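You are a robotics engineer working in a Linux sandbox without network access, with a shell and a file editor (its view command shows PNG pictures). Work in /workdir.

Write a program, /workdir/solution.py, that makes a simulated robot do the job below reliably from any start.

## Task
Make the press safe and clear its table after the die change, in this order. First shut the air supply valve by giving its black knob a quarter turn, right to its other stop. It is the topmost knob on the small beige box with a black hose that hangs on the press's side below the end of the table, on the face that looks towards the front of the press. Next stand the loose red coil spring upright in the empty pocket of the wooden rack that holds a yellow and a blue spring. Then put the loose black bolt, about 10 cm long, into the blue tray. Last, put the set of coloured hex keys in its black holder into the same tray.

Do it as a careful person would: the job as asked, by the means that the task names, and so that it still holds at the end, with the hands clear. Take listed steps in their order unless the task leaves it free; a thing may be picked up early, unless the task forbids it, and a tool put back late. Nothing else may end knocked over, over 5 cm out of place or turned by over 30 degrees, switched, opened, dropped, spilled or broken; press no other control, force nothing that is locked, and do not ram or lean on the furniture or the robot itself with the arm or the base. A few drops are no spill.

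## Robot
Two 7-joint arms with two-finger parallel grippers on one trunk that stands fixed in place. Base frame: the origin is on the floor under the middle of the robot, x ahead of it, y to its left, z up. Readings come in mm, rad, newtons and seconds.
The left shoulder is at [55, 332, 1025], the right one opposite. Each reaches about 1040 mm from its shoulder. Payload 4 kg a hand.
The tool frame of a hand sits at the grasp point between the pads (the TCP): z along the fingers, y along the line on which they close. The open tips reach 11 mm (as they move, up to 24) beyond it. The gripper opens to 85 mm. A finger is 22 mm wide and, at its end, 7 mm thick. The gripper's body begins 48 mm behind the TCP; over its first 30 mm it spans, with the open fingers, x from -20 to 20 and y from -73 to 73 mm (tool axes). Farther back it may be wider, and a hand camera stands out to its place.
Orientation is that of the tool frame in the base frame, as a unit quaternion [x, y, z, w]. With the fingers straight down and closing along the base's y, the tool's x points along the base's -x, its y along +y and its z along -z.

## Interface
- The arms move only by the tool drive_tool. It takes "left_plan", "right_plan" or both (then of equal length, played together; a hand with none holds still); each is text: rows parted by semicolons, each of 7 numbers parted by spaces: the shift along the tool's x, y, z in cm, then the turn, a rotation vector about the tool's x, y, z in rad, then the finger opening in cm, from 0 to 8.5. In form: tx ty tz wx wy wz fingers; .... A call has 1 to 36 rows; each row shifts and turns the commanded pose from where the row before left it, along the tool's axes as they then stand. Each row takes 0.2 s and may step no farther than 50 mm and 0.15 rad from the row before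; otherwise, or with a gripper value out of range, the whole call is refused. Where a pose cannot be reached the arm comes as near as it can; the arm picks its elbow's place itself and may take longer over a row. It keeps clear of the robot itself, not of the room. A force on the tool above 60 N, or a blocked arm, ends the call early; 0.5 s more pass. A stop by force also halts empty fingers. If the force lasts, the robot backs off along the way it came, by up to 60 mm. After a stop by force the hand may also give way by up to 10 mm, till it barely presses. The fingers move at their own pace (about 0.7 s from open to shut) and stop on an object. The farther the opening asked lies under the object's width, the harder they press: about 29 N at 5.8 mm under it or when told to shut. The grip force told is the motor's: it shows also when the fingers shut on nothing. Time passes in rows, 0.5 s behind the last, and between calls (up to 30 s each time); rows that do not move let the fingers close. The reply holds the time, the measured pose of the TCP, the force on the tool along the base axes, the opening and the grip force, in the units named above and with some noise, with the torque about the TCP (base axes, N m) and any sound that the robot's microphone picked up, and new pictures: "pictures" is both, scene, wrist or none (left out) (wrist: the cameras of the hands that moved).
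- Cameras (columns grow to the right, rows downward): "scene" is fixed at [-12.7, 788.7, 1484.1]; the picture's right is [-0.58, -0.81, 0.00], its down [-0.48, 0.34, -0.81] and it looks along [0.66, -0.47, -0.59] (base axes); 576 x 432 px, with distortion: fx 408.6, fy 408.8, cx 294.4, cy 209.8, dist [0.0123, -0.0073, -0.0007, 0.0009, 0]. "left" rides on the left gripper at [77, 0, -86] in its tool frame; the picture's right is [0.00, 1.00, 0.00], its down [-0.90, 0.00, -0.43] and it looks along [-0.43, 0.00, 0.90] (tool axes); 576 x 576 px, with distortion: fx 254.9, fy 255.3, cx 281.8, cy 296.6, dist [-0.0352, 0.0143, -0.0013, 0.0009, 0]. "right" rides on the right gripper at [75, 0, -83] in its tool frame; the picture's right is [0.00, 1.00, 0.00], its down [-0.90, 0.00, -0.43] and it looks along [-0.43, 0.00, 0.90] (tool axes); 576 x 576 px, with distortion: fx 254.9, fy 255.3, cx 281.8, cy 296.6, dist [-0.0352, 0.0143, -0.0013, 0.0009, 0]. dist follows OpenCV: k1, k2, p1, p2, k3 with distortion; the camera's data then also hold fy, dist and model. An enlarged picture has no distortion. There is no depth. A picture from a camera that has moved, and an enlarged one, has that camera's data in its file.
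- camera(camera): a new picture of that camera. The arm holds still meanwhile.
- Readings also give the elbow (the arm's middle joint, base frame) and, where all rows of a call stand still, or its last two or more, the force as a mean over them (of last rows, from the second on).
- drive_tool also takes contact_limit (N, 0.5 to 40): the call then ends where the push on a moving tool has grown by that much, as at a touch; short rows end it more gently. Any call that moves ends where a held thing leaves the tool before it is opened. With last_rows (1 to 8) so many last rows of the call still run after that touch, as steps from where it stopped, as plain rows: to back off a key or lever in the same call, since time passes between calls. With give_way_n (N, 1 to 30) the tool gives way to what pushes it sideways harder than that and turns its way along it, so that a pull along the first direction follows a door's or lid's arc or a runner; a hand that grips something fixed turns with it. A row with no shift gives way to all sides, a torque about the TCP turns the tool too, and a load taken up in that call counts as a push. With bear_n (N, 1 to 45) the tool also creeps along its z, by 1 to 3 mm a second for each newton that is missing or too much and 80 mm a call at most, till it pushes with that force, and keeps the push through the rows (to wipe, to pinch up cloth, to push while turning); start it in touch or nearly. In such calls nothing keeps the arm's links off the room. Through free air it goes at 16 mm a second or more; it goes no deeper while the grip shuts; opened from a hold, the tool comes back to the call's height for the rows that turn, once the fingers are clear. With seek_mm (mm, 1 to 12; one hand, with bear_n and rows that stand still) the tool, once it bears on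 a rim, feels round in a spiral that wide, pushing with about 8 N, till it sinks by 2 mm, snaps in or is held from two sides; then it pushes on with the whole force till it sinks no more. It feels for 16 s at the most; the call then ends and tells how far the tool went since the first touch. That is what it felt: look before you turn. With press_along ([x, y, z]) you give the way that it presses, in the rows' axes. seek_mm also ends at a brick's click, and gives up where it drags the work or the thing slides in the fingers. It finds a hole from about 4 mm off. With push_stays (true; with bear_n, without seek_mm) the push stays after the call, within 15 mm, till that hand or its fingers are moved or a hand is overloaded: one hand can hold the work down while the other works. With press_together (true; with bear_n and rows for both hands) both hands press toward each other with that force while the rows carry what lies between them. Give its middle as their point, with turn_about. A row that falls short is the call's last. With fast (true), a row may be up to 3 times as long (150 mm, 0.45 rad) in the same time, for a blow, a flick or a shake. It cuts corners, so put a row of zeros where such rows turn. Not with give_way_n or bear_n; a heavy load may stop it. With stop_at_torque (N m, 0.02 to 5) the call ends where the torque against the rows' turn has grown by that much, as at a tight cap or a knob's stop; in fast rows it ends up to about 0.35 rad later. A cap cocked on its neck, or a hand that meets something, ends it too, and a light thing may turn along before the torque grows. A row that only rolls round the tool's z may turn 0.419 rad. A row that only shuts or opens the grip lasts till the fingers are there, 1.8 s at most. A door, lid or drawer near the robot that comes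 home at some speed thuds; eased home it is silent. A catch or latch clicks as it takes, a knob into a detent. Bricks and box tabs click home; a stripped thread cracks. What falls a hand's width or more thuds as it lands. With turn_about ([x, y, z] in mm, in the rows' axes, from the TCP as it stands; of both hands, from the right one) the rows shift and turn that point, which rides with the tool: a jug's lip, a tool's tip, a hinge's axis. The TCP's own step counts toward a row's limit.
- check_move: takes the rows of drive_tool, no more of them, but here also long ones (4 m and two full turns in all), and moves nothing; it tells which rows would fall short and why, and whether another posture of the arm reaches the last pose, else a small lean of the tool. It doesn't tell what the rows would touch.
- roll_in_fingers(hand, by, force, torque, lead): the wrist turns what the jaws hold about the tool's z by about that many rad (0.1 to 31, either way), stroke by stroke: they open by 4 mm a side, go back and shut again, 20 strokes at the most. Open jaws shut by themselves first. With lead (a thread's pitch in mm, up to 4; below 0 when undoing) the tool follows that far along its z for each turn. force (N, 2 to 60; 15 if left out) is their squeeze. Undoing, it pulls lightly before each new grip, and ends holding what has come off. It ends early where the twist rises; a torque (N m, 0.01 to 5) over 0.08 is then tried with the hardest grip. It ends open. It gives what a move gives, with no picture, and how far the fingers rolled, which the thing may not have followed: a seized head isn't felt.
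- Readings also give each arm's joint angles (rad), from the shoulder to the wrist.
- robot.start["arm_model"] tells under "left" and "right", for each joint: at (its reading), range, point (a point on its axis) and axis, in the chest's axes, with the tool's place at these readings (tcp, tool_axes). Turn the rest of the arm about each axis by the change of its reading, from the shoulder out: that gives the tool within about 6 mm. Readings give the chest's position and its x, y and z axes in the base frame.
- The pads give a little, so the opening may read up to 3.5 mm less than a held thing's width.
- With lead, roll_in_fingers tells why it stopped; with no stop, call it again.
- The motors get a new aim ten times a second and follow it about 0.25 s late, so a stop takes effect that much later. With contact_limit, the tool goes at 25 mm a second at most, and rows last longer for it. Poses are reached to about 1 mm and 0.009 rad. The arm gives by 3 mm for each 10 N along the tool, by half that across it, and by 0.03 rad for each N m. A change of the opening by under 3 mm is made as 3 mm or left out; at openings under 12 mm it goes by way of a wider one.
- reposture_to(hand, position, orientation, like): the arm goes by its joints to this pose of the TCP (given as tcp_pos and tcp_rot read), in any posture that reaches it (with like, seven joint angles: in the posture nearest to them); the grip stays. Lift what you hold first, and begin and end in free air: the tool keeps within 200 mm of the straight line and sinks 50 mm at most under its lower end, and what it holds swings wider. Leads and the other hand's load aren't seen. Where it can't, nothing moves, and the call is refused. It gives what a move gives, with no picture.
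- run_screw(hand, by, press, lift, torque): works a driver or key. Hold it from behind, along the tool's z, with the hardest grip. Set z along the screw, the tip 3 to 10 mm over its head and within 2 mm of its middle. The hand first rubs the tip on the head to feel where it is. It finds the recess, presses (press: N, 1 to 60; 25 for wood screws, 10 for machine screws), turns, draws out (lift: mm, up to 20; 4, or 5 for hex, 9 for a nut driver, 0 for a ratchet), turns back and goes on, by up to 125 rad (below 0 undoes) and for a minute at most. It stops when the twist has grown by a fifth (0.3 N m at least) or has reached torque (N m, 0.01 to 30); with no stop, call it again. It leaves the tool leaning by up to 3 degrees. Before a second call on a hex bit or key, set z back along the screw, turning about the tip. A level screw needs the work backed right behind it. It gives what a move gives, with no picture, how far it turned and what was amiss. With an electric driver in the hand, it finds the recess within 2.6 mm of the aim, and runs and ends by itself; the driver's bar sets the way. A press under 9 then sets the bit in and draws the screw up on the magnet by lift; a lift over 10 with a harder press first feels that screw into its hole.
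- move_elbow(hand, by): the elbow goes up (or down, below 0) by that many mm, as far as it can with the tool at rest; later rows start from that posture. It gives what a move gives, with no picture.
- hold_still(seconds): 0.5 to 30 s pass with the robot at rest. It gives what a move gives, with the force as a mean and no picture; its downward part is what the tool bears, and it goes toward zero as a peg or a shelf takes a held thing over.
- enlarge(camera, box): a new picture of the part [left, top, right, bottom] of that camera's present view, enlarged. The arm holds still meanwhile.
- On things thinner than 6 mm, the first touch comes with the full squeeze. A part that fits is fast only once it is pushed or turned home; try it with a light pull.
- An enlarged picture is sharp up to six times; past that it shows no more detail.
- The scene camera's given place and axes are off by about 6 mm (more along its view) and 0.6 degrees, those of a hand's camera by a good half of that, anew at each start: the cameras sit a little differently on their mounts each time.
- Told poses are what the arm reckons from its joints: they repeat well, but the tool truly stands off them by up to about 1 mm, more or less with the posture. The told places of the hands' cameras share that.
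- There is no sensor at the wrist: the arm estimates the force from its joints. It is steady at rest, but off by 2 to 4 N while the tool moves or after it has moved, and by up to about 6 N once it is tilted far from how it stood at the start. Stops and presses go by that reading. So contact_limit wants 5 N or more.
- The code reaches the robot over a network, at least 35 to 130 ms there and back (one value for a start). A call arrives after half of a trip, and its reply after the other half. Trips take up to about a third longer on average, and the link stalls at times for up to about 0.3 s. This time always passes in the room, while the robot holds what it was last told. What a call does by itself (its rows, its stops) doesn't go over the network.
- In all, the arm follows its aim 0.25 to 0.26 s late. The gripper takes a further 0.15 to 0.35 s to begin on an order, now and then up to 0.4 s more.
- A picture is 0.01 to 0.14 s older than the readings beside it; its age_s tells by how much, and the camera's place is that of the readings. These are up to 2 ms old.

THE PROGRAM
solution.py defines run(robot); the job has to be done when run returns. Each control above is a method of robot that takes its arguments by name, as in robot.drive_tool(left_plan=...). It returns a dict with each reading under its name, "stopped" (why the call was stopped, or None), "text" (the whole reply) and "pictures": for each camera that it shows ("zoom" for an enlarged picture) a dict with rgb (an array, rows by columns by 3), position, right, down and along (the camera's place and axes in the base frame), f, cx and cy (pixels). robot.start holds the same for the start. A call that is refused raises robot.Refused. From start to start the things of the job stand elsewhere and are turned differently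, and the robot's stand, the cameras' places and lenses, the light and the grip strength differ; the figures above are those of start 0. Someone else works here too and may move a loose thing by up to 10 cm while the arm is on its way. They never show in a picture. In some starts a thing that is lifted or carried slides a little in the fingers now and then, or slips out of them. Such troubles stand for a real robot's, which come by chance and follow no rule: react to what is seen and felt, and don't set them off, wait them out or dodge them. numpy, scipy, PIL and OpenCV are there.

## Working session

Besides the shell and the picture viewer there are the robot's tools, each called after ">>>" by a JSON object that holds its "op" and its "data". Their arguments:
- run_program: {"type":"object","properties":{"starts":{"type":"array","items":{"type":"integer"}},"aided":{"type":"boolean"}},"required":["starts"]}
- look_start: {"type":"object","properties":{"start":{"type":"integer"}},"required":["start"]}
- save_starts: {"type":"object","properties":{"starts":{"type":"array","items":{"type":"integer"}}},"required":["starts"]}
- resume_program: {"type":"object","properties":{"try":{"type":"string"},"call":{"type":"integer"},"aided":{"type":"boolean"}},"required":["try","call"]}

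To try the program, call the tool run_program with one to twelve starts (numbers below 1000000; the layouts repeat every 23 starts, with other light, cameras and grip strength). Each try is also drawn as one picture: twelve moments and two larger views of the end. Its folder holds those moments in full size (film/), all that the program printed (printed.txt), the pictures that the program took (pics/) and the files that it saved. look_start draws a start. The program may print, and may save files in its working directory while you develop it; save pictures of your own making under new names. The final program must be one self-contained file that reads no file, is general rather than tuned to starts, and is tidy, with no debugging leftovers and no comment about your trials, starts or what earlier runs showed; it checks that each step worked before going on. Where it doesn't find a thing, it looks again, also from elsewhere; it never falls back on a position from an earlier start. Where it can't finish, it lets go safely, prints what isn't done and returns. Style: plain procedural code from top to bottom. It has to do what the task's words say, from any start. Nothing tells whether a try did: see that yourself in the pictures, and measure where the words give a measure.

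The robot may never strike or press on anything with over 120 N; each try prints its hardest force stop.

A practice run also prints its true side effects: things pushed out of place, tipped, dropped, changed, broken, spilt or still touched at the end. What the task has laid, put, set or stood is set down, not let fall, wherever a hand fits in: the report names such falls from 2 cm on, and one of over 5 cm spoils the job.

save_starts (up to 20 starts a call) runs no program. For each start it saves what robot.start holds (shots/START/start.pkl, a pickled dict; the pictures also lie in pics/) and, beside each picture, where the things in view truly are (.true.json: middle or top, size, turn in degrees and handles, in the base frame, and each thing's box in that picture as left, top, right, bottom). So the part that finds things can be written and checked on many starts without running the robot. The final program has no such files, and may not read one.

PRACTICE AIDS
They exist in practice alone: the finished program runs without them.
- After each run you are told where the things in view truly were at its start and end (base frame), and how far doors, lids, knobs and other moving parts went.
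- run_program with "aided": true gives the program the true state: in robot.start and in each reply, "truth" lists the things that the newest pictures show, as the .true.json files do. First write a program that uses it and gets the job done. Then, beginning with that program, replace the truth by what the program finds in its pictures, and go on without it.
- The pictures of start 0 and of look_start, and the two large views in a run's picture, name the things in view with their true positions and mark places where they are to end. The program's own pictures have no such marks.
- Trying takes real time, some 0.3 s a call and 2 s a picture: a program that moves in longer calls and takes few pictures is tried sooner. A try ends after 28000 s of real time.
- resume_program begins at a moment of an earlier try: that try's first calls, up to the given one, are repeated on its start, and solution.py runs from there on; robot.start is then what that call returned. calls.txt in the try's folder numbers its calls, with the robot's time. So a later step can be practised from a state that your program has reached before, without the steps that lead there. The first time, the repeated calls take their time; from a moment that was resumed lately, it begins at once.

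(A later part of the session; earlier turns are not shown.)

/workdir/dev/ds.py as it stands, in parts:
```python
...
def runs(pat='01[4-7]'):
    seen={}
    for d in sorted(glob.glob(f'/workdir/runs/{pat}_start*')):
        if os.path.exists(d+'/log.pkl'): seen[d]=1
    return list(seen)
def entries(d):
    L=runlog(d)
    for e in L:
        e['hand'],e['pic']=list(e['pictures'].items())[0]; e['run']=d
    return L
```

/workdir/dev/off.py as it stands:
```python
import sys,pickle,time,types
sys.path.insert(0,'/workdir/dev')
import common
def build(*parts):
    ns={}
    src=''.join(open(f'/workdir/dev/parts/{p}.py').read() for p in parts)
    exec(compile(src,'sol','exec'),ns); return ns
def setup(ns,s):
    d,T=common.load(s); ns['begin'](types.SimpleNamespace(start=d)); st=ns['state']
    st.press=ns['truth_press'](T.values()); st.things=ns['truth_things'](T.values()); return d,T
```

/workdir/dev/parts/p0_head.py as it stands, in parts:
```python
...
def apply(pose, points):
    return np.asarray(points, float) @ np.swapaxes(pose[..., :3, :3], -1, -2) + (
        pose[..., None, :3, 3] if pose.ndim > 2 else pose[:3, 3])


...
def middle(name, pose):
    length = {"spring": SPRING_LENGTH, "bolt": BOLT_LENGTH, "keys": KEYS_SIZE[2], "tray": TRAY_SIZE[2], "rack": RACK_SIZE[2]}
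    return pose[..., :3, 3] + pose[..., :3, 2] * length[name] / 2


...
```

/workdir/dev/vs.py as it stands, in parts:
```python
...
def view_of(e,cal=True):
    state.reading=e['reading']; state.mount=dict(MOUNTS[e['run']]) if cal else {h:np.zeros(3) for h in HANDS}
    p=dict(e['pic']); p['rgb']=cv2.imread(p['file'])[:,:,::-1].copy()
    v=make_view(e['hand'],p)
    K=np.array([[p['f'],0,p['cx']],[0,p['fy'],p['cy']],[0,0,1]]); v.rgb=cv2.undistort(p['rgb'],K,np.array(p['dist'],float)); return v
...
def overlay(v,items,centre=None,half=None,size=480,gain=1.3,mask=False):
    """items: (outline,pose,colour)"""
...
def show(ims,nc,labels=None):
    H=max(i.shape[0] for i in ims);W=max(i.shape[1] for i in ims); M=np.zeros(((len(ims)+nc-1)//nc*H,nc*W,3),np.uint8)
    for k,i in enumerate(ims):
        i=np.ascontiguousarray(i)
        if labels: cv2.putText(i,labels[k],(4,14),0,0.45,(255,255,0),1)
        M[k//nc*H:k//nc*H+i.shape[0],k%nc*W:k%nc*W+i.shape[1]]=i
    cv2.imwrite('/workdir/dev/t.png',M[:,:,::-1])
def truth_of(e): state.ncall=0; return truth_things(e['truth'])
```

```bash
cd /workdir/dev; cat parts/p3_plan.py
```

```text
# ---------------------------------------------------------------- planning a pick and a place

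def stands(name, pose):
    """Whether a long thing stands on its end."""
    return abs(pose[2, 0 if name == "keys" else 2]) > 0.8


def footing(name, pose):
    """The level frame under the middle of a thing; x runs along the thing where that lies."""
    balls = thing_balls(name)
    centres = apply(pose, balls[:, :3])
    along = pose[:3, 0 if (name == "keys") != stands(name, pose) else 2]
    return make_pose((*middle(name, pose)[:2], (centres[:, 2] - balls[:, 3]).min()), turn("z", np.arctan2(along[1], along[0])))


def grips(name, pose, skew):
    """Ways to take a thing: the tool's poses in the thing's frame before and after the fingers shut, their openings
    at those times, a cost, and a number that is the same for grips that hold the thing alike. The shutting fingers
    may turn a lying thing by up to skew."""
    frame, ends, askew = footing(name, pose), (0, np.pi), 0
    if name == "tray":
        side, along, tilt, roll = grid(np.arange(4), np.linspace(-1, 1, 15), np.radians(np.arange(-65, 66, 5)), ends)
        out, run = np.where(side % 2, TRAY_SIZE[0], TRAY_SIZE[1]) / 2, np.where(side % 2, TRAY_SIZE[1], TRAY_SIZE[0]) / 2
        width, frame = 3.0, pose
        spot = spin("z", side * np.pi / 2) @ shift(along * (run - 26), out - 2, TRAY_SIZE[2] - 6)
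        cost, kinds = 0.5 * np.abs(along) + np.abs(tilt), np.arange(len(side))
    elif stands(name, pose):
        azimuth, tilt, roll = grid(np.radians(np.arange(0, 360, 90 if name == "keys" else 10)),
                                   np.radians(np.arange(10, 71, 5)), [0])
        width = {"spring": 2 * SPRING_RADIUS, "bolt": 2 * BOLT_RADIUS, "keys": KEYS_SIZE[1]}[name]
        spot = spin("z", azimuth) @ shift(z=2 * (middle(name, pose)[2] - frame[2, 3]) - 20)
        cost, kinds = 0.5 * np.abs(tilt - 0.5), tilt
    else:
        leans = [0] if name == "keys" else np.radians((0, -15, 15, -28, 28))
        end, along, lean, askew, tilt, roll = grid(ends, (-32, -16, 0, 16), leans, np.radians(np.arange(-skew, skew + 1, 10)),
                                                   np.radians(np.arange(0, 66, 5)), ends)
        width = {"spring": 2 * SPRING_RADIUS, "bolt": 2 * BOLT_RADIUS, "keys": KEYS_SIZE[1 + (abs(pose[2, 1]) > 0.7)]}[name]
        axis = middle(name, pose)[2] - frame[2, 3]
        lift = np.maximum(4 + 12 * np.cos(tilt) + 11 * np.sin(tilt) - axis, 0) + 0.3 * width * np.abs(lean)
        spot = spin("z", end) @ shift(along, 0, axis) @ spin("x", lean) @ shift(z=lift)
        cost = 4 * askew ** 2 + np.abs(along) / 30 + 0.5 * tilt + 2 * np.abs(lean)
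        kinds = np.round(1000 * along + 100 * tilt + 100 * roll + 7 * lean + (name == "bolt") * end, 2)
    spot, pad = np.linalg.inv(pose) @ frame @ spot, shift(z=12 - finger_tip(width))
    return SimpleNamespace(before=spot @ make_pose(rotation=pointing(askew, tilt, roll)) @ pad,
                           after=spot @ make_pose(rotation=pointing(0, tilt, roll)) @ pad,
                           open=min(width + 28 + (skew > 10) * 22, 85), shut=width, cost=cost, kinds=kinds)


def backed(tools, length):
    """Tool poses on the way back from a grip, which runs between straight up and back along the fingers."""
    return make_pose(unit((0, 0, 1) - tools[..., :3, 2]) * length) @ tools


def tool_cost(hand, tools, widths, solids):
    """How awkward and how tight each tool pose is, with its way in; infinite where it is out of reach or touches."""
    cost = np.full(len(tools), np.inf)
    reach = stretch(hand, tools)
    outward = unit((tools[:, :3, 3] - shoulder(hand)) * (1, 1, 0))
    facing = np.sum(outward * (tools[:, :3, 2] + tools[:, :3, 0]), 1)
    rows = np.flatnonzero((reach < STRETCH) & (reach > 330) & (facing > -0.8) & (tools[:, 2, 2] < -0.2))
    gaps = np.full(len(tools), 20.0)
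    for width, back in [(width, 0) for width in widths] + [(widths[0], back) for back in (15, 35, 60, 90)]:
        gaps[rows] = np.minimum(gaps[rows], balls_gap(backed(tools[rows], back), hand_balls(width), solids, 20.0))
        rows = rows[gaps[rows] > 3]
    cost[rows] = (12 / gaps + np.maximum(reach - 690, 0) / 30 + 0.7 * (1.4 - facing))[rows]
    return cost


def pick_costs(name, hand, ways, things):
    """The cost of each grip on a thing where it is."""
    picks, solids = things[name] @ ways.before, room_solids((name, "table"), things) + thing_solids(name, things[name])
    cost = ways.cost + tool_cost(hand, picks, (ways.open,), solids)
    rows = np.flatnonzero(np.isfinite(cost))
    table = [box(state.press, FURNITURE["table"])]
    cost[rows[balls_gap(picks[rows], hand_balls(ways.shut), table) < 2]] = np.inf
    return cost


def load_balls(name, grip, width):
    """Balls in the tool frame that fill the hand and the thing that it holds."""
    load = thing_balls(name)
    load[:, :3] = apply(np.linalg.inv(grip), load[:, :3])
    return np.vstack([hand_balls(width), load])


def carry_way(hand, balls, pick, place, solids):
    """The lowest clear way for a loaded tool from its pose to above a place, or None."""
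    for rise in range(0, 170, 10):
        height = max(pick[2, 3], place[2, 3]) + rise
        way = [pick, shift(z=height - pick[2, 3]) @ pick, shift(z=height - place[2, 3]) @ place]
        if stretch(hand, np.array(way)).max() > STRETCH + 3:
            return None
        if balls_gap(between([way[1], *way[1:]], 12, 0.1), balls, solids, 25.0).min() > 18:
            return way
    return None


def riders(things):
    return [name for name in ("bolt", "keys") if name in things and "tray" in things and in_tray(name, things)]


def plan_move(name, goals, goal_cost, things, skew=0):
    """The best way to take a thing from where it is to one of the goal poses, or None."""
    if not len(goals):
        return None
    ways, best = grips(name, things[name], skew), None
    others = room_solids((name, "table", *(riders(things) if name == "tray" else ())), things)
    for hand in HANDS:
        picks, cost = things[name] @ ways.before, pick_costs(name, hand, ways, things) + 0.3 * (hand != state.busy)
        cost[stretch(hand, goals[:, None] @ ways.after).min(0) > STRETCH if len(goals) < 9 else []] = np.inf
        order = np.argsort(cost)[:np.isfinite(cost).sum()]
        for index in order[np.sort(np.unique(ways.kinds[order], return_index=True)[1])][:40]:
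            if best and cost[index] + goal_cost.min() + 0.6 > best.cost:
                break
            places = goals @ ways.after[index]
            total = cost[index] + goal_cost + tool_cost(hand, places, (ways.shut + RELEASE, ways.shut), others)
            for choice in np.argsort(total)[:3]:
                if not np.isfinite(total[choice]) or best and total[choice] >= best.cost - 0.1:
                    break
                way = [picks[index]] if name == "tray" else carry_way(
                    hand, load_balls(name, ways.after[index], ways.shut), picks[index], places[choice], room_solids((name,), things))
                if way is None:
                    continue
                poses = [backed(picks[index], HOVER), *way, places[choice], backed(places[choice], 90)]
                joints = best_posture(hand, poses, room_solids((name,), things))
                if joints is not None:
                    best = SimpleNamespace(name=name, hand=hand, before=ways.before[index], after=ways.after[index],
                                           open=ways.open, shut=ways.shut, goal=goals[choice], height=way[-1][2, 3],
                                           joints=joints, cost=total[choice])
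                    break
    return best


def pocket(things):
    return things["rack"] @ shift(-POCKET_PITCH, 0, POCKET_FLOOR)


def pocket_goals(things):
    """The poses in which the spring stands in the free pocket, on either end, and their costs."""
    goals = pocket(things) @ spin("z", np.radians(np.arange(0, 360, 5)))
    goals = np.concatenate([goals, goals @ shift(z=SPRING_LENGTH) @ spin("x", np.pi)])
    return goals, np.zeros(len(goals))


def tray_goals(name, things):
    """Poses in which a thing rests on the tray's floor, clear of its walls and of what is in it, and their costs."""
    x, y, yaw = grid(np.arange(-48, 49, 12), np.arange(-75, 76, 15), np.radians(np.arange(0, 360, 10)))
    rest = np.linalg.inv(footing(name, things[name])) @ things[name]
    goals = things["tray"] @ make_pose(np.column_stack([x, y, 0 * x + TRAY_FLOOR]), turn("z", yaw)) @ rest
    solids = thing_solids("tray", things["tray"])[:4]
    solids += [solid for other in riders(things) if other != name for solid in thing_solids(other, things[other])]
    gaps = balls_gap(goals, thing_balls(name), solids, 25.0)
    cost = 20 / np.maximum(gaps, 1)
    if name == "bolt":
        cost += (75 - np.abs(y)) / 10 + (48 - np.abs(x)) / 60
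    return goals[gaps > 7], cost[gaps > 7]


def tray_pulls(things):
    """The states of the table after the tray is drawn towards the robot by more and more."""
    tray = things["tray"]
    room = apply(np.linalg.inv(state.press), tray[:3, 3])[0] - FURNITURE["table"][0] - 100
    straighten = np.clip(wrap(np.pi / 2 - heading(tray), np.pi), -0.5, 0.5)
    for pull, (side, angle) in product(np.arange(room % 55 + 55, room + 1, 55), ((0, 0), (-0.25, 0), (-0.15, straighten))):
        move = make_pose(state.press[:3, :3] @ (-pull, side * pull, 0)) @ tray @ spin("z", angle) @ np.linalg.inv(tray)
        yield {name: move @ pose if name in ("tray", *riders(things)) else pose for name, pose in things.items()}


def staging_goals(name, things):
    """Free places on the table, clear of its slots and of the tray's way, where a hand can take a thing steeply."""
    x, y, yaw = grid(np.arange(90, 340, 25), np.arange(-220, -70, 25), np.radians(np.arange(0, 360, 15)))
    frames = state.press @ make_pose(np.column_stack([x, y, 0 * x + TABLE_Z]), turn("z", yaw))
    goals = frames @ np.linalg.inv(footing(name, things[name])) @ things[name]
    solids = room_solids((name, "table"), things)
    solids += [solid for pulled in list(tray_pulls(things))[::2] for solid in thing_solids("tray", pulled["tray"])]
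    slots = [box(state.press, (x - 5, x + 5, -640, 200, 800, 1000)) for x in (15, *SLOTS)]
    gaps = balls_gap(goals, thing_balls(name), solids + slots, 50.0)
    moved = np.linalg.norm(goals - things[name], axis=(1, 2)) > 30
    cost = np.min([tool_cost(hand, frames @ make_pose((0, 0, 30), pointing(end, tilt)), (64,), solids) + 3 * tilt
                   for hand, end, tilt in product(HANDS, (0, np.pi), (0.25, 0.45, 0.6))], 0) + 20 / np.maximum(gaps, 1)
    good = (gaps > 12) & moved & np.isfinite(cost)
    return goals[good], cost[good]


def plan_tray_pull(name, things):
    """A move of the tray towards the robot after which a hand can set a thing down in it, or None."""
    solids = room_solids(("tray", "table", *riders(things)), things)
    for pulled in tray_pulls(things):
        if balls_gap(between([things["tray"], pulled["tray"]], 20, 1), thing_balls("tray"), solids)[1:].min() < 4:
            continue
        onward = plan_move(name, *tray_goals(name, pulled), pulled, 10)
        plan = onward and onward.cost < EASY and plan_move("tray", pulled["tray"][None], np.zeros(1), things)
        if plan:
            return plan
    return None


def plan_drag(things):
    """A slide of the keys under lightly pressing fingertips to where a hand can take them, or None. With the fingers
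    shut they are only drawn along; under two tips spread along their top they can be turned as well."""
    pose, frame = things["keys"], footing("keys", things["keys"])
    others, ways = room_solids(("keys", "table"), things), grips("keys", pose, 30)
    top = 2 * (middle("keys", pose)[2] - frame[2, 3])
    holds = []
    for width, alongs, azimuths in ((0, (-30, 0, 30), np.arange(0, 360, 15)), (64, (0,), (90, 270))):
        along, azimuth, tilt = grid(alongs, np.radians(azimuths), np.radians(np.arange(20, 73, 4)))
        tools = frame @ shift(along, 0, top) @ make_pose(rotation=pointing(azimuth, tilt)) @ shift(11, 0, -finger_tip(width))
        holds += [(hand, width, tools, tool_cost(hand, tools, (width,), others) + tilt + np.abs(along) / 30) for hand in HANDS]
    best, start = None, np.linalg.inv(state.press) @ frame
    for back, side, angle in product((0, 35, 70, 105), (-50, 0, 50, 100, 150), np.radians((0, -20, 20, -40, 40))):
        share, length = np.linspace(0, 1, 8), np.hypot(back, side)
        track = shift(-back * share, side * share) @ start @ spin("z", angle * share)
        astride = np.abs(track[:, 0, 3, None] - SLOTS).min(1) < 26 - 50 * np.abs(track[:, 0, 0])
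        moves = state.press @ track @ np.linalg.inv(frame)
        if length < 30 + 55 * abs(angle) or astride[1:].any() or track[-1, 0, 3] < 90:
            continue
        if np.any(balls_gap(moves[1:] @ pose, thing_balls("keys"), others) < np.minimum(2 * np.arange(1, 8), 6)):
            continue
        gain = min(pick_costs("keys", hand, ways, {**things, "keys": moves[-1] @ pose}).min() for hand in HANDS)
        gain = min(gain, 12 + np.hypot(*(track[-1, :2, 3] - (270, -130))) / 20) + length / 150 + abs(angle)
        for hand, width, tools, cost in holds:
            rows = np.flatnonzero(gain + cost < (best.cost if best else np.inf))
            if angle and not width or not len(rows):
                continue
            total = gain + cost[rows] + np.max([tool_cost(hand, move @ tools[rows], (width,), others) for move in moves[[2, 4, 7]]], 0)
            if total.min() < (best.cost if best else np.inf):
                way = moves @ tools[rows[np.argmin(total)]]
                joints = best_posture(hand, [backed(way[0], HOVER), *way, backed(way[-1], 90)], others)
                if joints is not None:
                    best = SimpleNamespace(name="keys", hand=hand, before=np.linalg.inv(pose) @ way[0], after=None,
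                                           open=width, goal=moves[-1] @ pose, joints=joints, cost=total.min())
    return best


def in_tray(name, things):
    """Whether the middle of a thing lies within the tray's walls and below its rim."""
    place = apply(np.linalg.inv(things["tray"]), middle(name, things[name]))
    return bool(np.all(np.abs(place) < TRAY_SIZE / (2, 2, 1) - (12, 12, 0)))


def in_pocket(things):
    """Whether the spring stands upright on the floor of the free pocket."""
    place = apply(np.linalg.inv(pocket(things)), middle("spring", things["spring"]))
    return bool(abs(things["spring"][2, 2]) > 0.98 and np.all(np.abs(place - (0, 0, SPRING_LENGTH / 2)) < 12))


def plan_staging(name, things):
    """A move that leaves a thing where it is easier to take, or None."""
    goals = staging_goals(name, things)
    return plan_move(name, *goals, things, 10) or plan_move(name, *goals, things, 30)


def plan_spring(things):
    return plan_move("spring", *pocket_goals(things), things) or plan_staging("spring", things)


def plan_into_tray(name, things):
    """The next move that gets a thing into the tray, or nearer to that, or None."""
    direct = plan_move(name, *tray_goals(name, things), things, 10)
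    if direct and direct.cost < EASY:
        return direct
    return plan_tray_pull(name, things) or plan_staging(name, things) or name == "keys" and plan_drag(things) or direct


def plan_tray_back(things):
    goals = between([things["tray"], state.tray_home], 5, 0.05)[::-1][:5]
    return plan_move("tray", goals, np.arange(len(goals)) * 1.0, things)


def knob_grip(knob, angle, lean):
    """The tool's pose with the pads on the sides of the knob's blade, leaning (by x, z) away from the press's bed."""
    z = unit(np.array([lean[0], -1, lean[1]]))
    y = unit(np.cross(z, lean[2] * np.array([-np.sin(angle), 0, np.cos(angle)])))
    return knob @ make_pose((0, 25, 0), np.column_stack([np.cross(y, z), y, z])) @ shift(z=8 - finger_tip(12))


def plan_valve(knob):
    """The hand, its lean and its first posture with which the knob is turned with the most room."""
    best = (0, None)
    for hand, *lean in product(HANDS, (0.2, 0.25, 0.3, 0.35), (0, -0.1, -0.2), (1, -1)):
        grip = knob_grip(knob, KNOB_OPEN, lean)
        poses = [grip @ shift(z=-HOVER), grip, grip @ spin("z", -1.0), grip @ spin("z", -1.8)]
        room = min(balls_gap(between(poses, 20, 0.1), hand_balls(35), room_solids(("valve box",))).min(), 20)
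        joints = best_posture(hand, poses, room_solids()) if room > max(best[0], 5) else None
        if joints is not None:
            links = arm_gap(hand, follow(hand, joints, poses)[0][0], room_solids()).min()
            best = max(best, (min(room, links / 2) - 10 * np.hypot(*lean[:2]), (hand, lean, joints)), key=lambda b: b[0])
    if best[1] is None:
        raise Trouble("the valve is out of reach")
    return best[1]
```

```bash
cd /workdir/dev; cat parts/p4_steps.py; cat parts/dbg.py; cat ds.py vs.py
```

```text
# ---------------------------------------------------------------- looking round

def overlook(spot, length):
    """A view of a spot on the table from as steeply above as a hand can get, or None."""
    for tilt, hand in product(np.radians(np.arange(20, 61, 5)), sorted(HANDS, key=lambda h: np.linalg.norm(spot - shoulder(h)))):
        x, y, _ = spot - shoulder(hand)
        pose = make_pose(spot, pointing(np.arctan2(y, x), tilt)) @ shift(-77, 0, 86 - length)
        if stretch(hand, pose) < 700 and balls_gap(pose, hand_balls(85), room_solids())[0] > 50:
            joints = best_posture(hand, [pose, pose], room_solids())
            if joints is not None:
                bring(hand, joints, 85)
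                return look(hand)
    return None


def apart(name, a, b):
    """How far the points of a thing lie apart in two poses, at most."""
    points = thing_balls(name)[:, :3] if name != "rack" else [(-POCKET_PITCH, 0, 0), (POCKET_PITCH, 0, 0)]
    return np.linalg.norm(apply(a, points) - apply(b, points), axis=1).max()


def renew(name, pose):
    """Take a new pose for a thing; what lies in the tray goes along with it."""
    things = state.things
    for rider in riders(things) if name == "tray" else ():
        things[rider] = pose @ np.linalg.inv(things[name]) @ things[rider]
    things[name] = pose


def take_stock(needed):
    """Look over the table for the loose things, and from other places for the needed ones that did not show."""
    things = state.things
    missing = [name for name in ("rack", "tray", "spring", "bolt", "keys") if name not in riders(things)]
    for spot in VANTAGES:
        view = overlook(apply(state.press, (*spot[:2], TABLE_Z)), spot[2])
        for name in list(missing) if view else ():
            seen = locate(name, view, things.get(name))
            if seen is not None:
                missing.remove(name)
                if name not in things or apart(name, seen, things[name]) > 10:
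                    renew(name, seen)
        if not set(missing) & set(needed):
            return
    raise Trouble("could not find the " + " and the ".join(name for name in missing if name in needed))


def survey():
    """Find the press from the hands' resting places."""
    for hand in HANDS:
        park(hand)
    state.press = find_press([look(hand) for hand in HANDS])
    if state.press is None:
        raise Trouble("could not find the press's table")


# ---------------------------------------------------------------- handling

def close_in(plan):
    """Bring the hand near to a thing, looking at it on the way. False if it is not where the plan has it."""
    name, hand, things = plan.name, plan.hand, state.things
    planned = things[name]
    bring(hand, plan.joints, plan.open)
    for back in (HOVER, NEAR):
        drive(hand, [backed(things[name] @ plan.before, back)], step=25)
        state.tag = f"{name} back {back:.0f}"
        seen = locate(name, look(hand), things[name])
        if seen is not None:
            renew(name, seen)
        if seen is None or apart(name, seen, planned) > 6:
            drive(hand, [backed(planned @ plan.before, HOVER)], step=25)
            return False
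    return True


def holds(plan):
    return abs(opening(plan.hand) - plan.shut) < min(6, plan.shut - 1)


def grasp(plan):
    """Go the last bit and shut the fingers. False if something was in the way or they hold nothing."""
    if drive(plan.hand, [state.things[plan.name] @ plan.before], step=10, contact_limit=10):
        return False
    set_fingers(plan.hand, 0)
    return holds(plan)


def lower(hand, place):
    """Let the tool down on a place until it meets something. Gives how far above the place it stopped."""
    if not drive(hand, [shift(z=10) @ place], step=10, contact_limit=8):
        drive(hand, [shift(z=-10) @ place], step=2, contact_limit=6)
    return tool_pose(hand)[2, 3] - place[2, 3]


def at_height(pose, height):
    return shift(z=height - pose[2, 3]) @ pose


def set_down(plan, anchor):
    """Lower the held thing on its goal, which goes with the anchor. False, with the hand up again, where it won't go."""
    name, hand, things, grip, goal = plan.name, plan.hand, state.things, plan.after, plan.goal
    state.tag = f"{name} over"
    view = look(hand)
    if anchor:
        seen = locate(anchor, view, things[anchor])
        if seen is not None:
            goal, moved = seen @ np.linalg.inv(things[anchor]) @ goal, apart(anchor, seen, things[anchor])
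            renew(anchor, seen)
        if seen is None or moved > 10:
            return False
    if name == "spring":
        grip = np.linalg.inv(held_pose(view, tool_pose(hand) @ np.linalg.inv(grip))) @ tool_pose(hand)
    for x, y in NUDGES if anchor == "rack" else NUDGES[:1]:
        place = make_pose(things[anchor][:3, :3] @ (x, y, 0) if anchor else (0, 0, 0)) @ goal @ grip
        drive(hand, [at_height(place, tool_pose(hand)[2, 3])], step=10)
        if lower(hand, place) < 14 or not holds(plan):
            things[name] = goal
            return True
        drive(hand, [shift(z=8) @ tool_pose(hand)])
    drive(hand, [at_height(tool_pose(hand), plan.height)], step=20)
    return False


def carry(plan):
    """Lift the held thing, take it over to its goal and set it down; failing that, set it down where it was."""
    hand, pick = plan.hand, tool_pose(plan.hand)
    after = {**state.things, plan.name: plan.goal}
    anchor = "rack" if plan.name == "spring" and in_pocket(after) else "tray" if plan.name in riders(after) else None
    stop = (drive(hand, [at_height(pick, plan.height)], step=20)
            or drive(hand, [at_height(plan.goal @ plan.after, plan.height)], step=30))
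    if holds(plan) and (stop or not set_down(plan, anchor)) and holds(plan):
        drive(hand, [at_height(pick, plan.height)], step=30)
        lower(hand, pick)


def slide(plan):
    """Draw the held tray over the table, tipped back a little so that its front does not catch in the slots."""
    hand = plan.hand
    start = tool_pose(hand) @ np.linalg.inv(plan.after)
    ahead = unit((plan.goal - start)[:3, 3] * (1, 1, 0))
    tip = make_pose(rotation=Rotation.from_rotvec(0.04 * np.cross(ahead, (0, 0, 1))).as_matrix())
    rears = [make_pose(pose[:3, 3] - ahead * (np.abs(ahead @ pose[:3, :2]) @ (TRAY_SIZE[:2] / 2 - 12))) for pose in (start, plan.goal)]
    tipped = [rear @ tip @ np.linalg.inv(rear) @ pose @ plan.after for rear, pose in zip(rears, (start, plan.goal))]
    drive(hand, tipped[:1], swing=0.02)
    drive(hand, tipped[1:], step=8, contact_limit=9)
    back = tool_pose(hand) @ np.linalg.inv(plan.after)
    renew("tray", make_pose((*back[:2, 3], TABLE_Z), turn("z", heading(back))))
    drive(hand, [state.things["tray"] @ plan.after], swing=0.02)


def drag(plan):
    """Put the fingertips on top of the keys and draw them along."""
    hand, start = plan.hand, state.things[plan.name] @ plan.before
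    if not drive(hand, [shift(z=14) @ start], step=10, contact_limit=10) and abs(lower(hand, start)) < 8:
        goal = at_height(plan.goal @ plan.before, tool_pose(hand)[2, 3])
        drive(hand, [goal], step=4, swing=0.04, bear_n=10, press_along=(-start[2, :3]).tolist())
        state.things[plan.name] = plan.goal


def perform(plan):
    """Carry out a plan, leave the hand clear and see where the thing has got to. False if it is not in sight."""
    name, hand, things = plan.name, plan.hand, state.things
    if name == "tray" and state.tray_home is None:
        state.tray_home = things[name]
    if plan.after is None:
        drag(plan)
    elif grasp(plan):
        (slide if name == "tray" else carry)(plan)
    if plan.after is not None and state.width[hand] == 0 and opening(hand) > 1:
        set_fingers(hand, opening(hand) + RELEASE)
    drive(hand, [backed(tool_pose(hand), 90)], step=25)
    set_fingers(hand, 85)
    state.tag = f"{name} left"
    seen = locate(name, look(hand), things[name])
    if seen is not None:
        renew(name, seen)
    elif name != "tray":
        del things[name]


def work(needed, done, choose):
    """Make the chosen moves, looking over the table between them, until the step is seen to be done."""
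    state.tag = "stock"
    take_stock(needed)
    for _ in range(16):
        if done(state.things):
            return
        plan = choose(state.things)
        note(plan)
        if not plan:
            raise Trouble("no hand can reach it")
        before = state.things[plan.name]
        if close_in(plan):
            perform(plan)
        elif state.things[plan.name] is not before:
            continue
        if not (all(name in state.things for name in needed) and done(state.things)):
            state.tag = "stock"
            take_stock(needed)
    if not done(state.things):
        raise Trouble("too many attempts failed")


# ---------------------------------------------------------------- the job

def turn_knob(hand, grip):
    """Roll the gripped knob until its stop is felt."""
    for _ in range(4):
        rolled = -heading(np.linalg.inv(grip) @ tool_pose(hand))
        stop = drive(hand, [grip @ spin("z", -min(max(rolled + 0.2, 1.75), 2.0))], swing=0.05, stop_at_torque=0.5)
        rolled = -heading(np.linalg.inv(grip) @ tool_pose(hand))
        note(("knob", round(np.degrees(rolled)), stop and stop[:60]))
        if stop and rolled > KNOB_OPEN - KNOB_SHUT:
            return


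def shut_valve():
    state.tag = "stock"
    take_stock(())
    knob = state.press @ shift(z=KNOB_Z)
    hand, lean, joints = plan_valve(knob)
    bring(hand, joints, 35)
    start, turned = tool_pose(hand), False
    for back in (HOVER, NEAR, 80, NEAR, 100, NEAR, 70, NEAR):
        drive(hand, [knob_grip(knob, KNOB_OPEN, lean) @ shift(z=-back)], 35, step=25)
        state.tag = f"valve back {back:.0f}"
        seen = find_knob(look(hand), knob)
        if seen is None:
            continue
        knob, angle = seen
        if turned and abs(angle - KNOB_SHUT) < np.radians(5):
            drive(hand, [start], step=25)
            return
        grip = knob_grip(knob, angle, lean)
        if back == NEAR and not drive(hand, [grip @ shift(z=-25), grip], step=10, contact_limit=10):
            if set_fingers(hand, 11) > 12:
                turn_knob(hand, knob_grip(knob, KNOB_OPEN, lean))
                turned = True
            set_fingers(hand, 35)
        if back == NEAR:
            drive(hand, [tool_pose(hand) @ shift(z=-NEAR)], step=25)
    drive(hand, [start], step=25)
    raise Trouble("the knob was not seen at its other stop")


def rack_spring():
    work(("rack", "spring"), in_pocket, plan_spring)


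def put_in_tray(name):
    work(("tray", name), lambda things: in_tray(name, things), lambda things: plan_into_tray(name, things))


def put_tray_back():
    if state.tray_home is not None:
        work(("tray",), lambda things: apart("tray", things["tray"], state.tray_home) < 30, plan_tray_back)


def run(robot):
    begin(robot)
    steps = [("shutting the air valve", shut_valve),
             ("standing the red spring in the rack", rack_spring),
             ("putting the bolt into the tray", lambda: put_in_tray("bolt")),
             ("putting the hex keys into the tray", lambda: put_in_tray("keys"))]
    try:
        state.tag = "survey"
        survey()
        while steps:
            steps[0][1]()
            steps.pop(0)
    except Trouble as trouble:
        print(f"Not done: {'; '.join(what for what, _ in steps)}. Reason: {trouble}.")
    try:
        put_tray_back()
    except Trouble as trouble:
        print(f"Not done: sliding the tray back to its place. Reason: {trouble}.")
    try:
        for hand in HANDS:
            park(hand)
    except Trouble as trouble:
        print(f"Not done: parking the hands. Reason: {trouble}.")


# ---- development only
import json, time, pickle
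np.set_printoptions(precision=2, suppress=True, linewidth=200)
NAMES={'die spring':'spring','short slot bolt':'bolt','parts tray':'tray','hex key set':'keys'}
def truth_things(truth):
    out={}
    for t in truth:
        if t['name'] in NAMES and NAMES[t['name']] not in out and 'foot_top_z' in t:
            c=np.array(t['centre'],float); c[2]=t['foot_top_z'][0]
            out[NAMES[t['name']]]=make_pose(c,turn('z',np.radians(t['yaw'])))
            if t.get('tilt',0)>8: dlog('   TILTED',t)
        if t['name']=='free spring pocket':
            out['rack']=make_pose(t['top'],turn('z',np.radians(t['yaw']-90)))@shift(POCKET_PITCH,0,-11)
    return out
def truth_press(truth):
    pk=[t for t in truth if t['name']=='free spring pocket'][0]
    R=turn('z',np.radians(pk['yaw']-90))
    return make_pose(np.array(pk['top'])-R@np.array([138.6,-310,911]),R)
def dlog(*a):
    if getattr(state,'ncall',0): print(*a,file=open('debug.txt','a'))
def note(p):
    if isinstance(p,SimpleNamespace):
        kind='drag' if p.after is None else 'move'
        tool=state.things[p.name]@p.before
        t=f"{kind}-{p.name}/{p.hand[0]}/c{p.cost:.0f}/t{np.degrees(np.arccos(-tool[2,2])):.0f}"
        print(t,end=' '); dlog('PLAN',t,'from',state.things[p.name][:3,3],'to',p.goal[:3,3])
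    else: dlog('NOTE',p)
_call=call
LOG=[]
def call(control,**a):
    try:
        r=_call(control,**a)
    except state.robot.Refused as e:
        print('REFUSED',control,e); dlog('REFUSED',control,e); raise
    if 'truth' in r: state.truth=r['truth']
    state.ncall=getattr(state,'ncall',0)+1
    if r.get('pictures'):
        LOG.append(dict(call=state.ncall,tag=getattr(state,'tag',''),truth=r.get('truth'),reading=dict(state.reading),time=r.get('time_s'),
             things=dict(state.things),press=state.press,pictures={k:{a:b for a,b in v.items() if a!='rgb'} for k,v in r['pictures'].items()}))
        pickle.dump(LOG,open('log.pkl','wb'))
        dlog(f"  [{state.ncall}] picture",getattr(state,'tag',''),*[f"{k} {middle(k,v).round()} {np.degrees(heading(v)):.0f}" for k,v in truth_things(r.get('truth') or []).items() if k==getattr(state,'tag','').split(' ')[0]])
    if r['stopped'] and 'left the tool' in r['stopped']: print('SLIP',end=' ')
    if control=='reposture_to' and r['stopped']: print('STOP',r['stopped'],tool_pose(a['hand'])[:3,3],a['position'])
    if control in('drive_tool','reposture_to'):
        h=a.get('hand') or ('left' if 'left_plan' in a else 'right')
        if control=='drive_tool' or r['stopped']:
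            p=tool_pose(h)[:3,3]
            dlog(f"  [{state.ncall}] {r['time_s']:.1f} {control[:5]} {h[0]} {p.round(1)} w{opening(h)} g{r[h+'_gripper_force']} F{r[h+'_wrist_force']}",(r['stopped'] or '')[:90],r.get('sound','') or '')
    return r
from off import *
from data import *
import glob,re
def runs(pat='01[4-7]'):
    seen={}
    for d in sorted(glob.glob(f'/workdir/runs/{pat}_start*')):
        if os.path.exists(d+'/log.pkl'): seen[d]=1
    return list(seen)
def entries(d):
    L=runlog(d)
    for e in L:
        e['hand'],e['pic']=list(e['pictures'].items())[0]; e['run']=d
    return L
from ds import *
import common,subprocess
PARTS=['p0_head','p1_motion','p2a_core']+(['p2b_find'] if os.path.exists('/workdir/dev/parts/p2b_find.py') else [])+['p3_plan','p4_steps','dbg']
ns=build(*PARTS); globals().update(ns); state.random=np.random.default_rng(0)
MF='/workdir/dev/mounts.pkl'
MOUNTS=pickle.load(open(MF,'rb')) if os.path.exists(MF) else {}
def view_of(e,cal=True):
    state.reading=e['reading']; state.mount=dict(MOUNTS[e['run']]) if cal else {h:np.zeros(3) for h in HANDS}
    p=dict(e['pic']); p['rgb']=cv2.imread(p['file'])[:,:,::-1].copy()
    v=make_view(e['hand'],p)
    K=np.array([[p['f'],0,p['cx']],[0,p['fy'],p['cy']],[0,0,1]]); v.rgb=cv2.undistort(p['rgb'],K,np.array(p['dist'],float)); return v
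def pix(v,P): return project(v,apply(np.linalg.inv(v.camera),P))[0]
def rect(v,frame,xr,yr,res):
    x,y=np.meshgrid(np.arange(*xr,res),np.arange(yr[1],yr[0],-res)); uv=pix(v,apply(frame,np.stack([x,y,0*x],-1))).astype(np.float32)
    return cv2.remap(v.rgb,uv,None,cv2.INTER_CUBIC)
def overlay(v,items,centre=None,half=None,size=480,gain=1.3,mask=False):
    """items: (outline,pose,colour)"""
    im=np.clip(v.rgb*gain,0,255).astype(np.uint8)
    if mask: im[v.clear<1]//=2; im[(v.clear<1)]+=np.uint8([0,0,60])
    c=np.array([288,288.]) if centre is None else pix(v,centre); half=half or 288; k=size/(2*half)
    M=np.array([[k,0,size/2-k*c[0]],[0,k,size/2-k*c[1]]]); im=cv2.warpAffine(im,M,(size,size),flags=cv2.INTER_CUBIC)
    for o,pose,col in items:
        o=placed(pose,o); eye=v.camera[:3,3]; side=1*(((eye-o[:,:3])*o[:,6:9]).sum(1)>0)-(((eye-o[:,:3])*o[:,9:12]).sum(1)>0)
        for r in o[side!=0]:
            a,b=(pix(v,np.array([r[:3]-.3*r[3:6],r[:3]+.3*r[3:6]]))@M[:,:2].T+M[:,2]).clip(-9000,9000)
            cv2.line(im,tuple((a*16).astype(int)),tuple((b*16).astype(int)),col,1,cv2.LINE_AA,4)
    return im
def show(ims,nc,labels=None):
    H=max(i.shape[0] for i in ims);W=max(i.shape[1] for i in ims); M=np.zeros(((len(ims)+nc-1)//nc*H,nc*W,3),np.uint8)
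    for k,i in enumerate(ims):
        i=np.ascontiguousarray(i)
        if labels: cv2.putText(i,labels[k],(4,14),0,0.45,(255,255,0),1)
        M[k//nc*H:k//nc*H+i.shape[0],k%nc*W:k%nc*W+i.shape[1]]=i
    cv2.imwrite('/workdir/dev/t.png',M[:,:,::-1])
def truth_of(e): state.ncall=0; return truth_things(e['truth'])
```

```bash
cd /workdir/dev; cat off.py data.py common.py c3.py tile.py; ls /workdir /workdir/runs | head -150; ls /workdir/runs | wc -l
```

```text
import sys,pickle,time,types
sys.path.insert(0,'/workdir/dev')
import common
def build(*parts):
    ns={}
    src=''.join(open(f'/workdir/dev/parts/{p}.py').read() for p in parts)
    exec(compile(src,'sol','exec'),ns); return ns
def setup(ns,s):
    d,T=common.load(s); ns['begin'](types.SimpleNamespace(start=d)); st=ns['state']
    st.press=ns['truth_press'](T.values()); st.things=ns['truth_things'](T.values()); return d,T
import pickle,glob,os,json,numpy as np,cv2
def runlog(d):
    """entries of a run's log with the rgb attached"""
    L=pickle.load(open(d+'/log.pkl','rb')); fs=sorted(f for f in glob.glob(d+'/pics/*.png') if not os.path.basename(f).startswith('000'))
    i=0
    for e in L:
        for k in sorted(e['pictures']):
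            c=[f for f in fs if f.endswith(k+'.png')][0]; fs.remove(c)
            e['pictures'][k]['file']=c
    return L
def rgb(p):
    if 'rgb' not in p: p['rgb']=cv2.imread(p['file'])[:,:,::-1].copy()
    return p
import pickle,json,numpy as np,cv2
def load(s):
    d=pickle.load(open(f'/workdir/shots/{s}/start.pkl','rb'))
    T={}
    for c in ['scene','left','right']:
        for t in json.load(open(f'/workdir/shots/{s}/pics/000_{c}.true.json'))['things']: T.setdefault(t['name'],t)
    return d,T
def press_frame(T):
    pk=T['free spring pocket']; a=np.radians(pk['yaw']-90)
    R=np.array([[np.cos(a),-np.sin(a),0],[np.sin(a),np.cos(a),0],[0,0,1]])
    o=np.array(pk['top'])-R@np.array([138.6,-310,911])
    return R,o
def proj(c,P):
    d=np.asarray(P,float)-np.asarray(c['position'])
    z=d@np.asarray(c['along']); x=d@np.asarray(c['right'])/z; y=d@np.asarray(c['down'])/z
    if 'dist' in c:
        k1,k2,p1,p2,k3=c['dist']; r=x*x+y*y; g=1+k1*r+k2*r*r+k3*r**3
        x,y=x*g+2*p1*x*y+p2*(r+2*x*x),y*g+p1*(r+2*y*y)+2*p2*x*y
    return np.stack([c['cx']+c['f']*x,c['cy']+c.get('fy',c['f'])*y],-1)
def ray(c,uv):
    uv=np.asarray(uv,float).reshape(-1,1,2)
    K=np.array([[c['f'],0,c['cx']],[0,c.get('fy',c['f']),c['cy']],[0,0,1]])
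    n=cv2.undistortPoints(uv,K,np.array(c.get('dist',np.zeros(5)),float)).reshape(-1,2)
    return n[:,:1]*np.asarray(c['right'])+n[:,1:]*np.asarray(c['down'])+np.asarray(c['along'])
def loadpic(f):
    c=json.load(open(f[:-4]+'.json')); c={k:(np.array(v) if isinstance(v,list) else v) for k,v in c.items()}
    c['rgb']=cv2.imread(f)[:,:,::-1].copy(); return c
def warp(c,P):
    uv=proj(c,P).astype(np.float32)
    return cv2.remap(c['rgb'],uv[...,0],uv[...,1],cv2.INTER_LINEAR)
def topress(c,R,o):
    c=dict(c); c['position']=(np.asarray(c['position'])-o)@R
    for k in ('right','down','along'): c[k]=np.asarray(c[k])@R
    return c
def pic(s,name):
    d,T=load(s); R,o=press_frame(T); return topress(d['pictures'][name],R,o)
def tri(obs):
    A=np.zeros((3,3));b=np.zeros(3)
    for c,uv in obs:
        r=ray(c,uv)[0]; r/=np.linalg.norm(r); M=np.eye(3)-np.outer(r,r); A+=M; b+=M@c['position']
    p=np.linalg.solve(A,b); return p,[float(np.linalg.norm(proj(c,p)-uv).round(1)) for c,uv in obs]
def onz(c,uv,z):
    r=ray(c,uv)[0]; return c['position']+r*(z-c['position'][2])/r[2]
from vs import *
t=time.time(); Q=[]
for d in runs(sys.argv[1] if len(sys.argv)>1 else '01[4-7]'):
    m={}
    for e in entries(d)[:2]:
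        v=view_of(e,False); calibrate(v); m[e['hand']]=state.mount[e['hand']]; Q.append(state.quality)
    MOUNTS[d]=m
pickle.dump(MOUNTS,open(MF,'wb')); Q=np.array(Q); print(time.time()-t,np.sort(Q[:,0])[:8],Q[:,1].min())
A=np.array([x for m in MOUNTS.values() for x in m.values()]); print(A.mean(0),A.std(0),np.abs(A).max(0))
for s in (0,2,3): print([MOUNTS[d] for d in MOUNTS if d.endswith(f'start{s}')])
import sys,cv2,numpy as np
# usage: tile.py out ncols scale files...
out,nc,sc=sys.argv[1],int(sys.argv[2]),float(sys.argv[3])
ims=[]
for f in sys.argv[4:]:
    im=cv2.imread(f); im=cv2.resize(im,None,fx=sc,fy=sc,interpolation=cv2.INTER_AREA if sc<1 else cv2.INTER_CUBIC)
    cv2.putText(im,'/'.join(f.split('/')[-3::2])[:-4],(4,14),0,0.45,(0,255,255),1); ims.append(im)
H=max(i.shape[0] for i in ims);W=max(i.shape[1] for i in ims)
nr=(len(ims)+nc-1)//nc
M=np.zeros((nr*H,nc*W,3),np.uint8)
for k,i in enumerate(ims): M[k//nc*H:k//nc*H+i.shape[0],k%nc*W:k%nc*W+i.shape[1]]=i
cv2.imwrite(out,M)
/workdir:
__pycache__
dev
pics
runs
shots
solution.py
start0

/workdir/runs:
003_start8
004_start1
005_start1
006_start1
007_start1
008_start0
009_start1
009_start10
009_start11
009_start12
009_start2
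009_start3
009_start4
009_start5
009_start6
009_start7
009_start8
009_start9
010_start9
011_start1
011_start6
012_start1
012_start6
013_start1
014_start0
014_start1
015_start0
015_start16
015_start2
015_start3
015_start5
015_start6
016_start11
016_start2
016_start3
016_start4
016_start8
016_start9
017_start10
017_start12
017_start13
017_start14
017_start15
017_start17
017_start18
017_start19
017_start20
017_start21
017_start22
017_start7
50
```

View /workdir/start0/pics/000_scene.png

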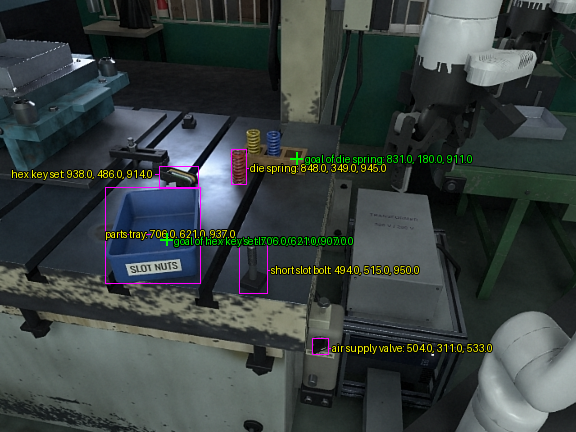

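```bash
cd /workdir/dev; cat > v2.py <<'E'
from vs import *
R=runs()
print(len(R)); 
from collections import Counter
print(Counter(e['tag'] for d in R for e in entries(d)))
ims=[];lab=[]
for d in [R[0],R[1],R[4]]:
    for e in entries(d)[:3]:
        v=view_of(e); ims.append(overlay(v,[],size=500)); lab.append(d[-11:]+' '+e['tag']+e['hand'])
show(ims,3,lab)
E
python v2.py
```

```text
26
Counter({'stock': 173, 'survey': 52, 'keys back 130': 47, 'keys back 50': 45, 'keys left': 43, 'spring back 130': 41, 'spring back 50': 41, 'spring left': 41, 'tray back 130': 36, 'tray back 50': 36, 'tray left': 36, 'keys over': 35, 'valve back 130': 25, 'valve back 50': 25, 'valve back 80': 25, 'bolt back 130': 25, 'bolt back 50': 25, 'bolt left': 25, 'spring over': 24, 'bolt over': 24})
```

View /workdir/dev/t.png

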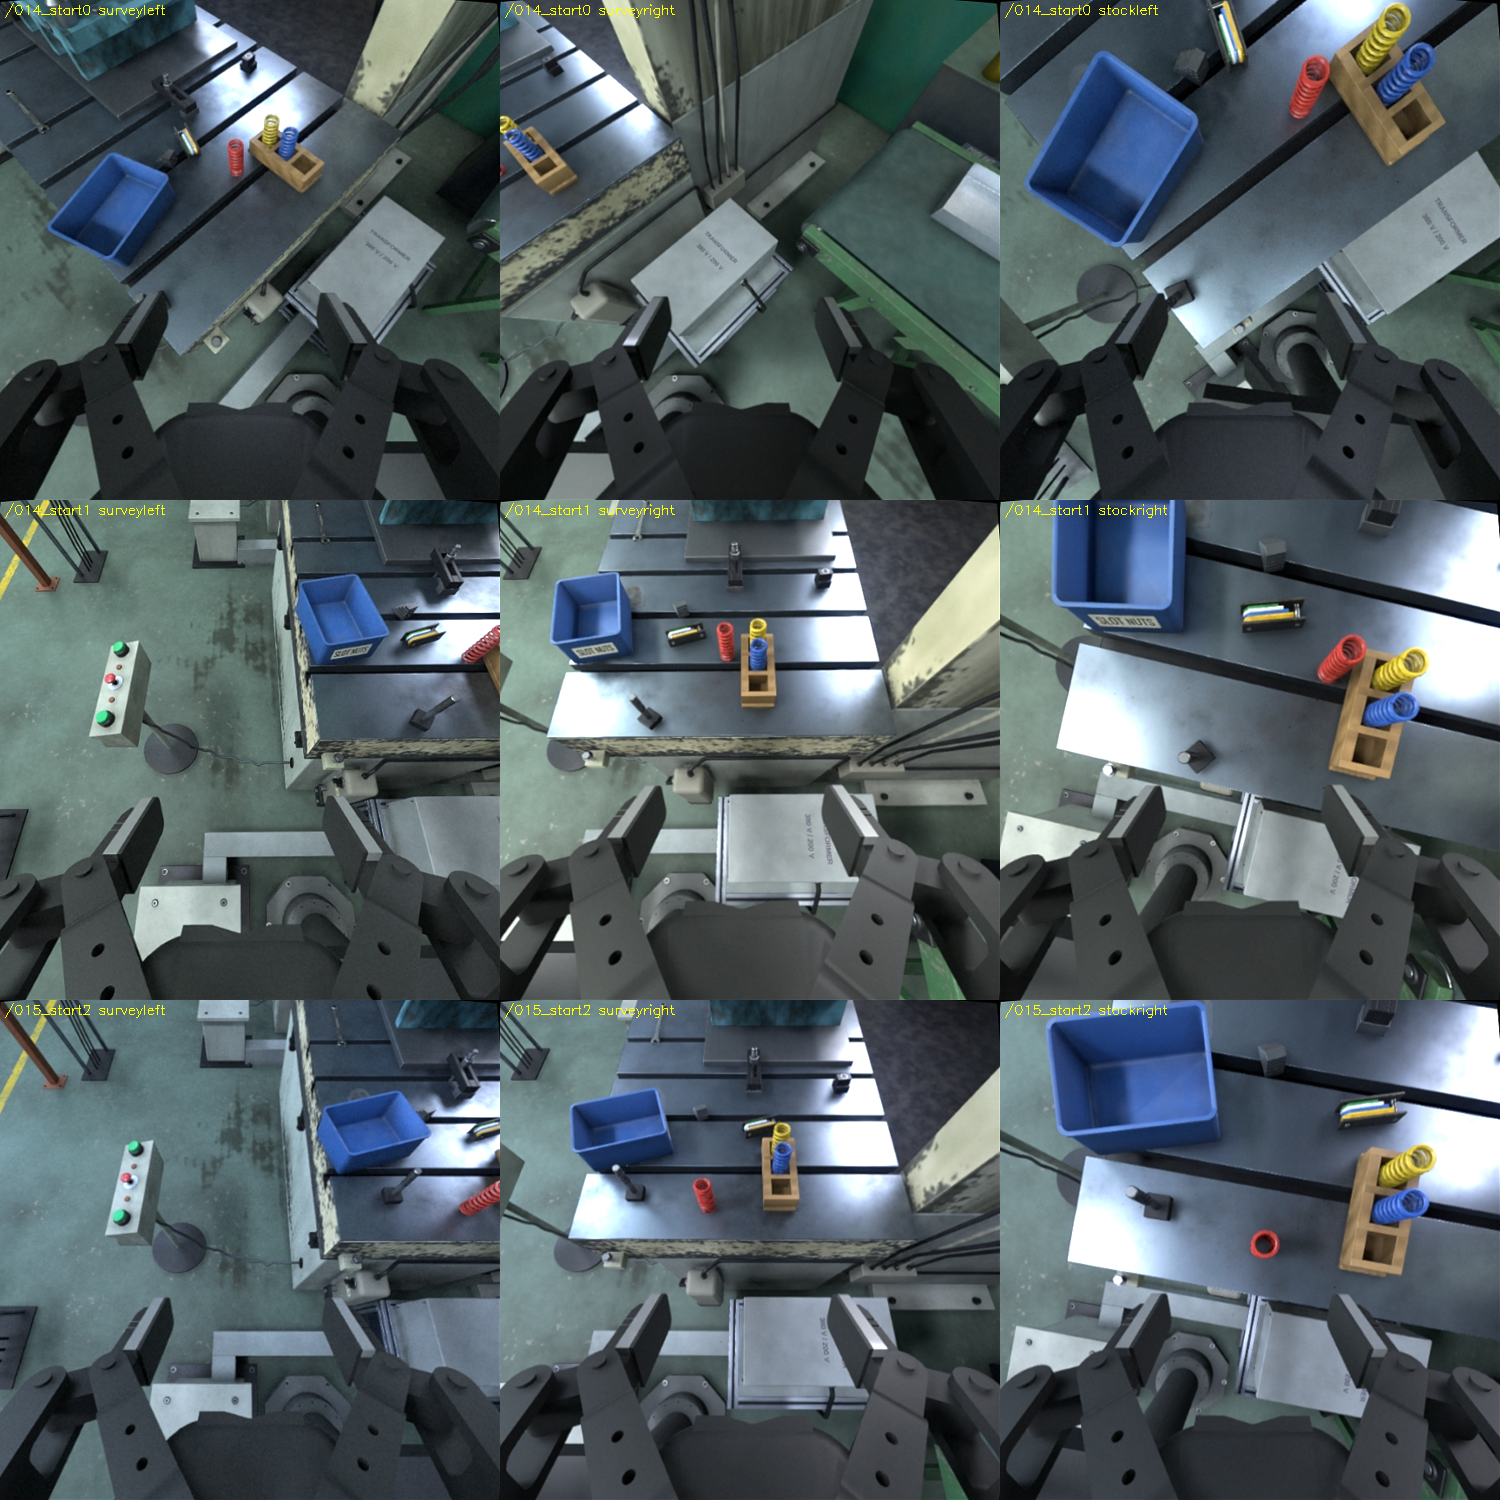

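```bash
cd /workdir/dev; cat > v3.py <<'E'
from vs import *
name,tag,half=sys.argv[1],sys.argv[2],float(sys.argv[3]); which=int(sys.argv[4]) if len(sys.argv)>4 else 0
ims=[];lab=[]
for d in runs():
    E=[e for e in entries(d) if e['tag']==tag and name in truth_of(e)]
    if not E: continue
    e=E[which]; v=view_of(e); c=middle(name,truth_of(e)[name]); dist=apply(np.linalg.inv(v.camera),c)[2]
    ims.append(overlay(v,[],c,half*255/dist,size=230)); lab.append(d.split('start')[-1])
show(ims[:24],6,lab)
E
python v3.py bolt stock 90
```

```text
(no output)
```

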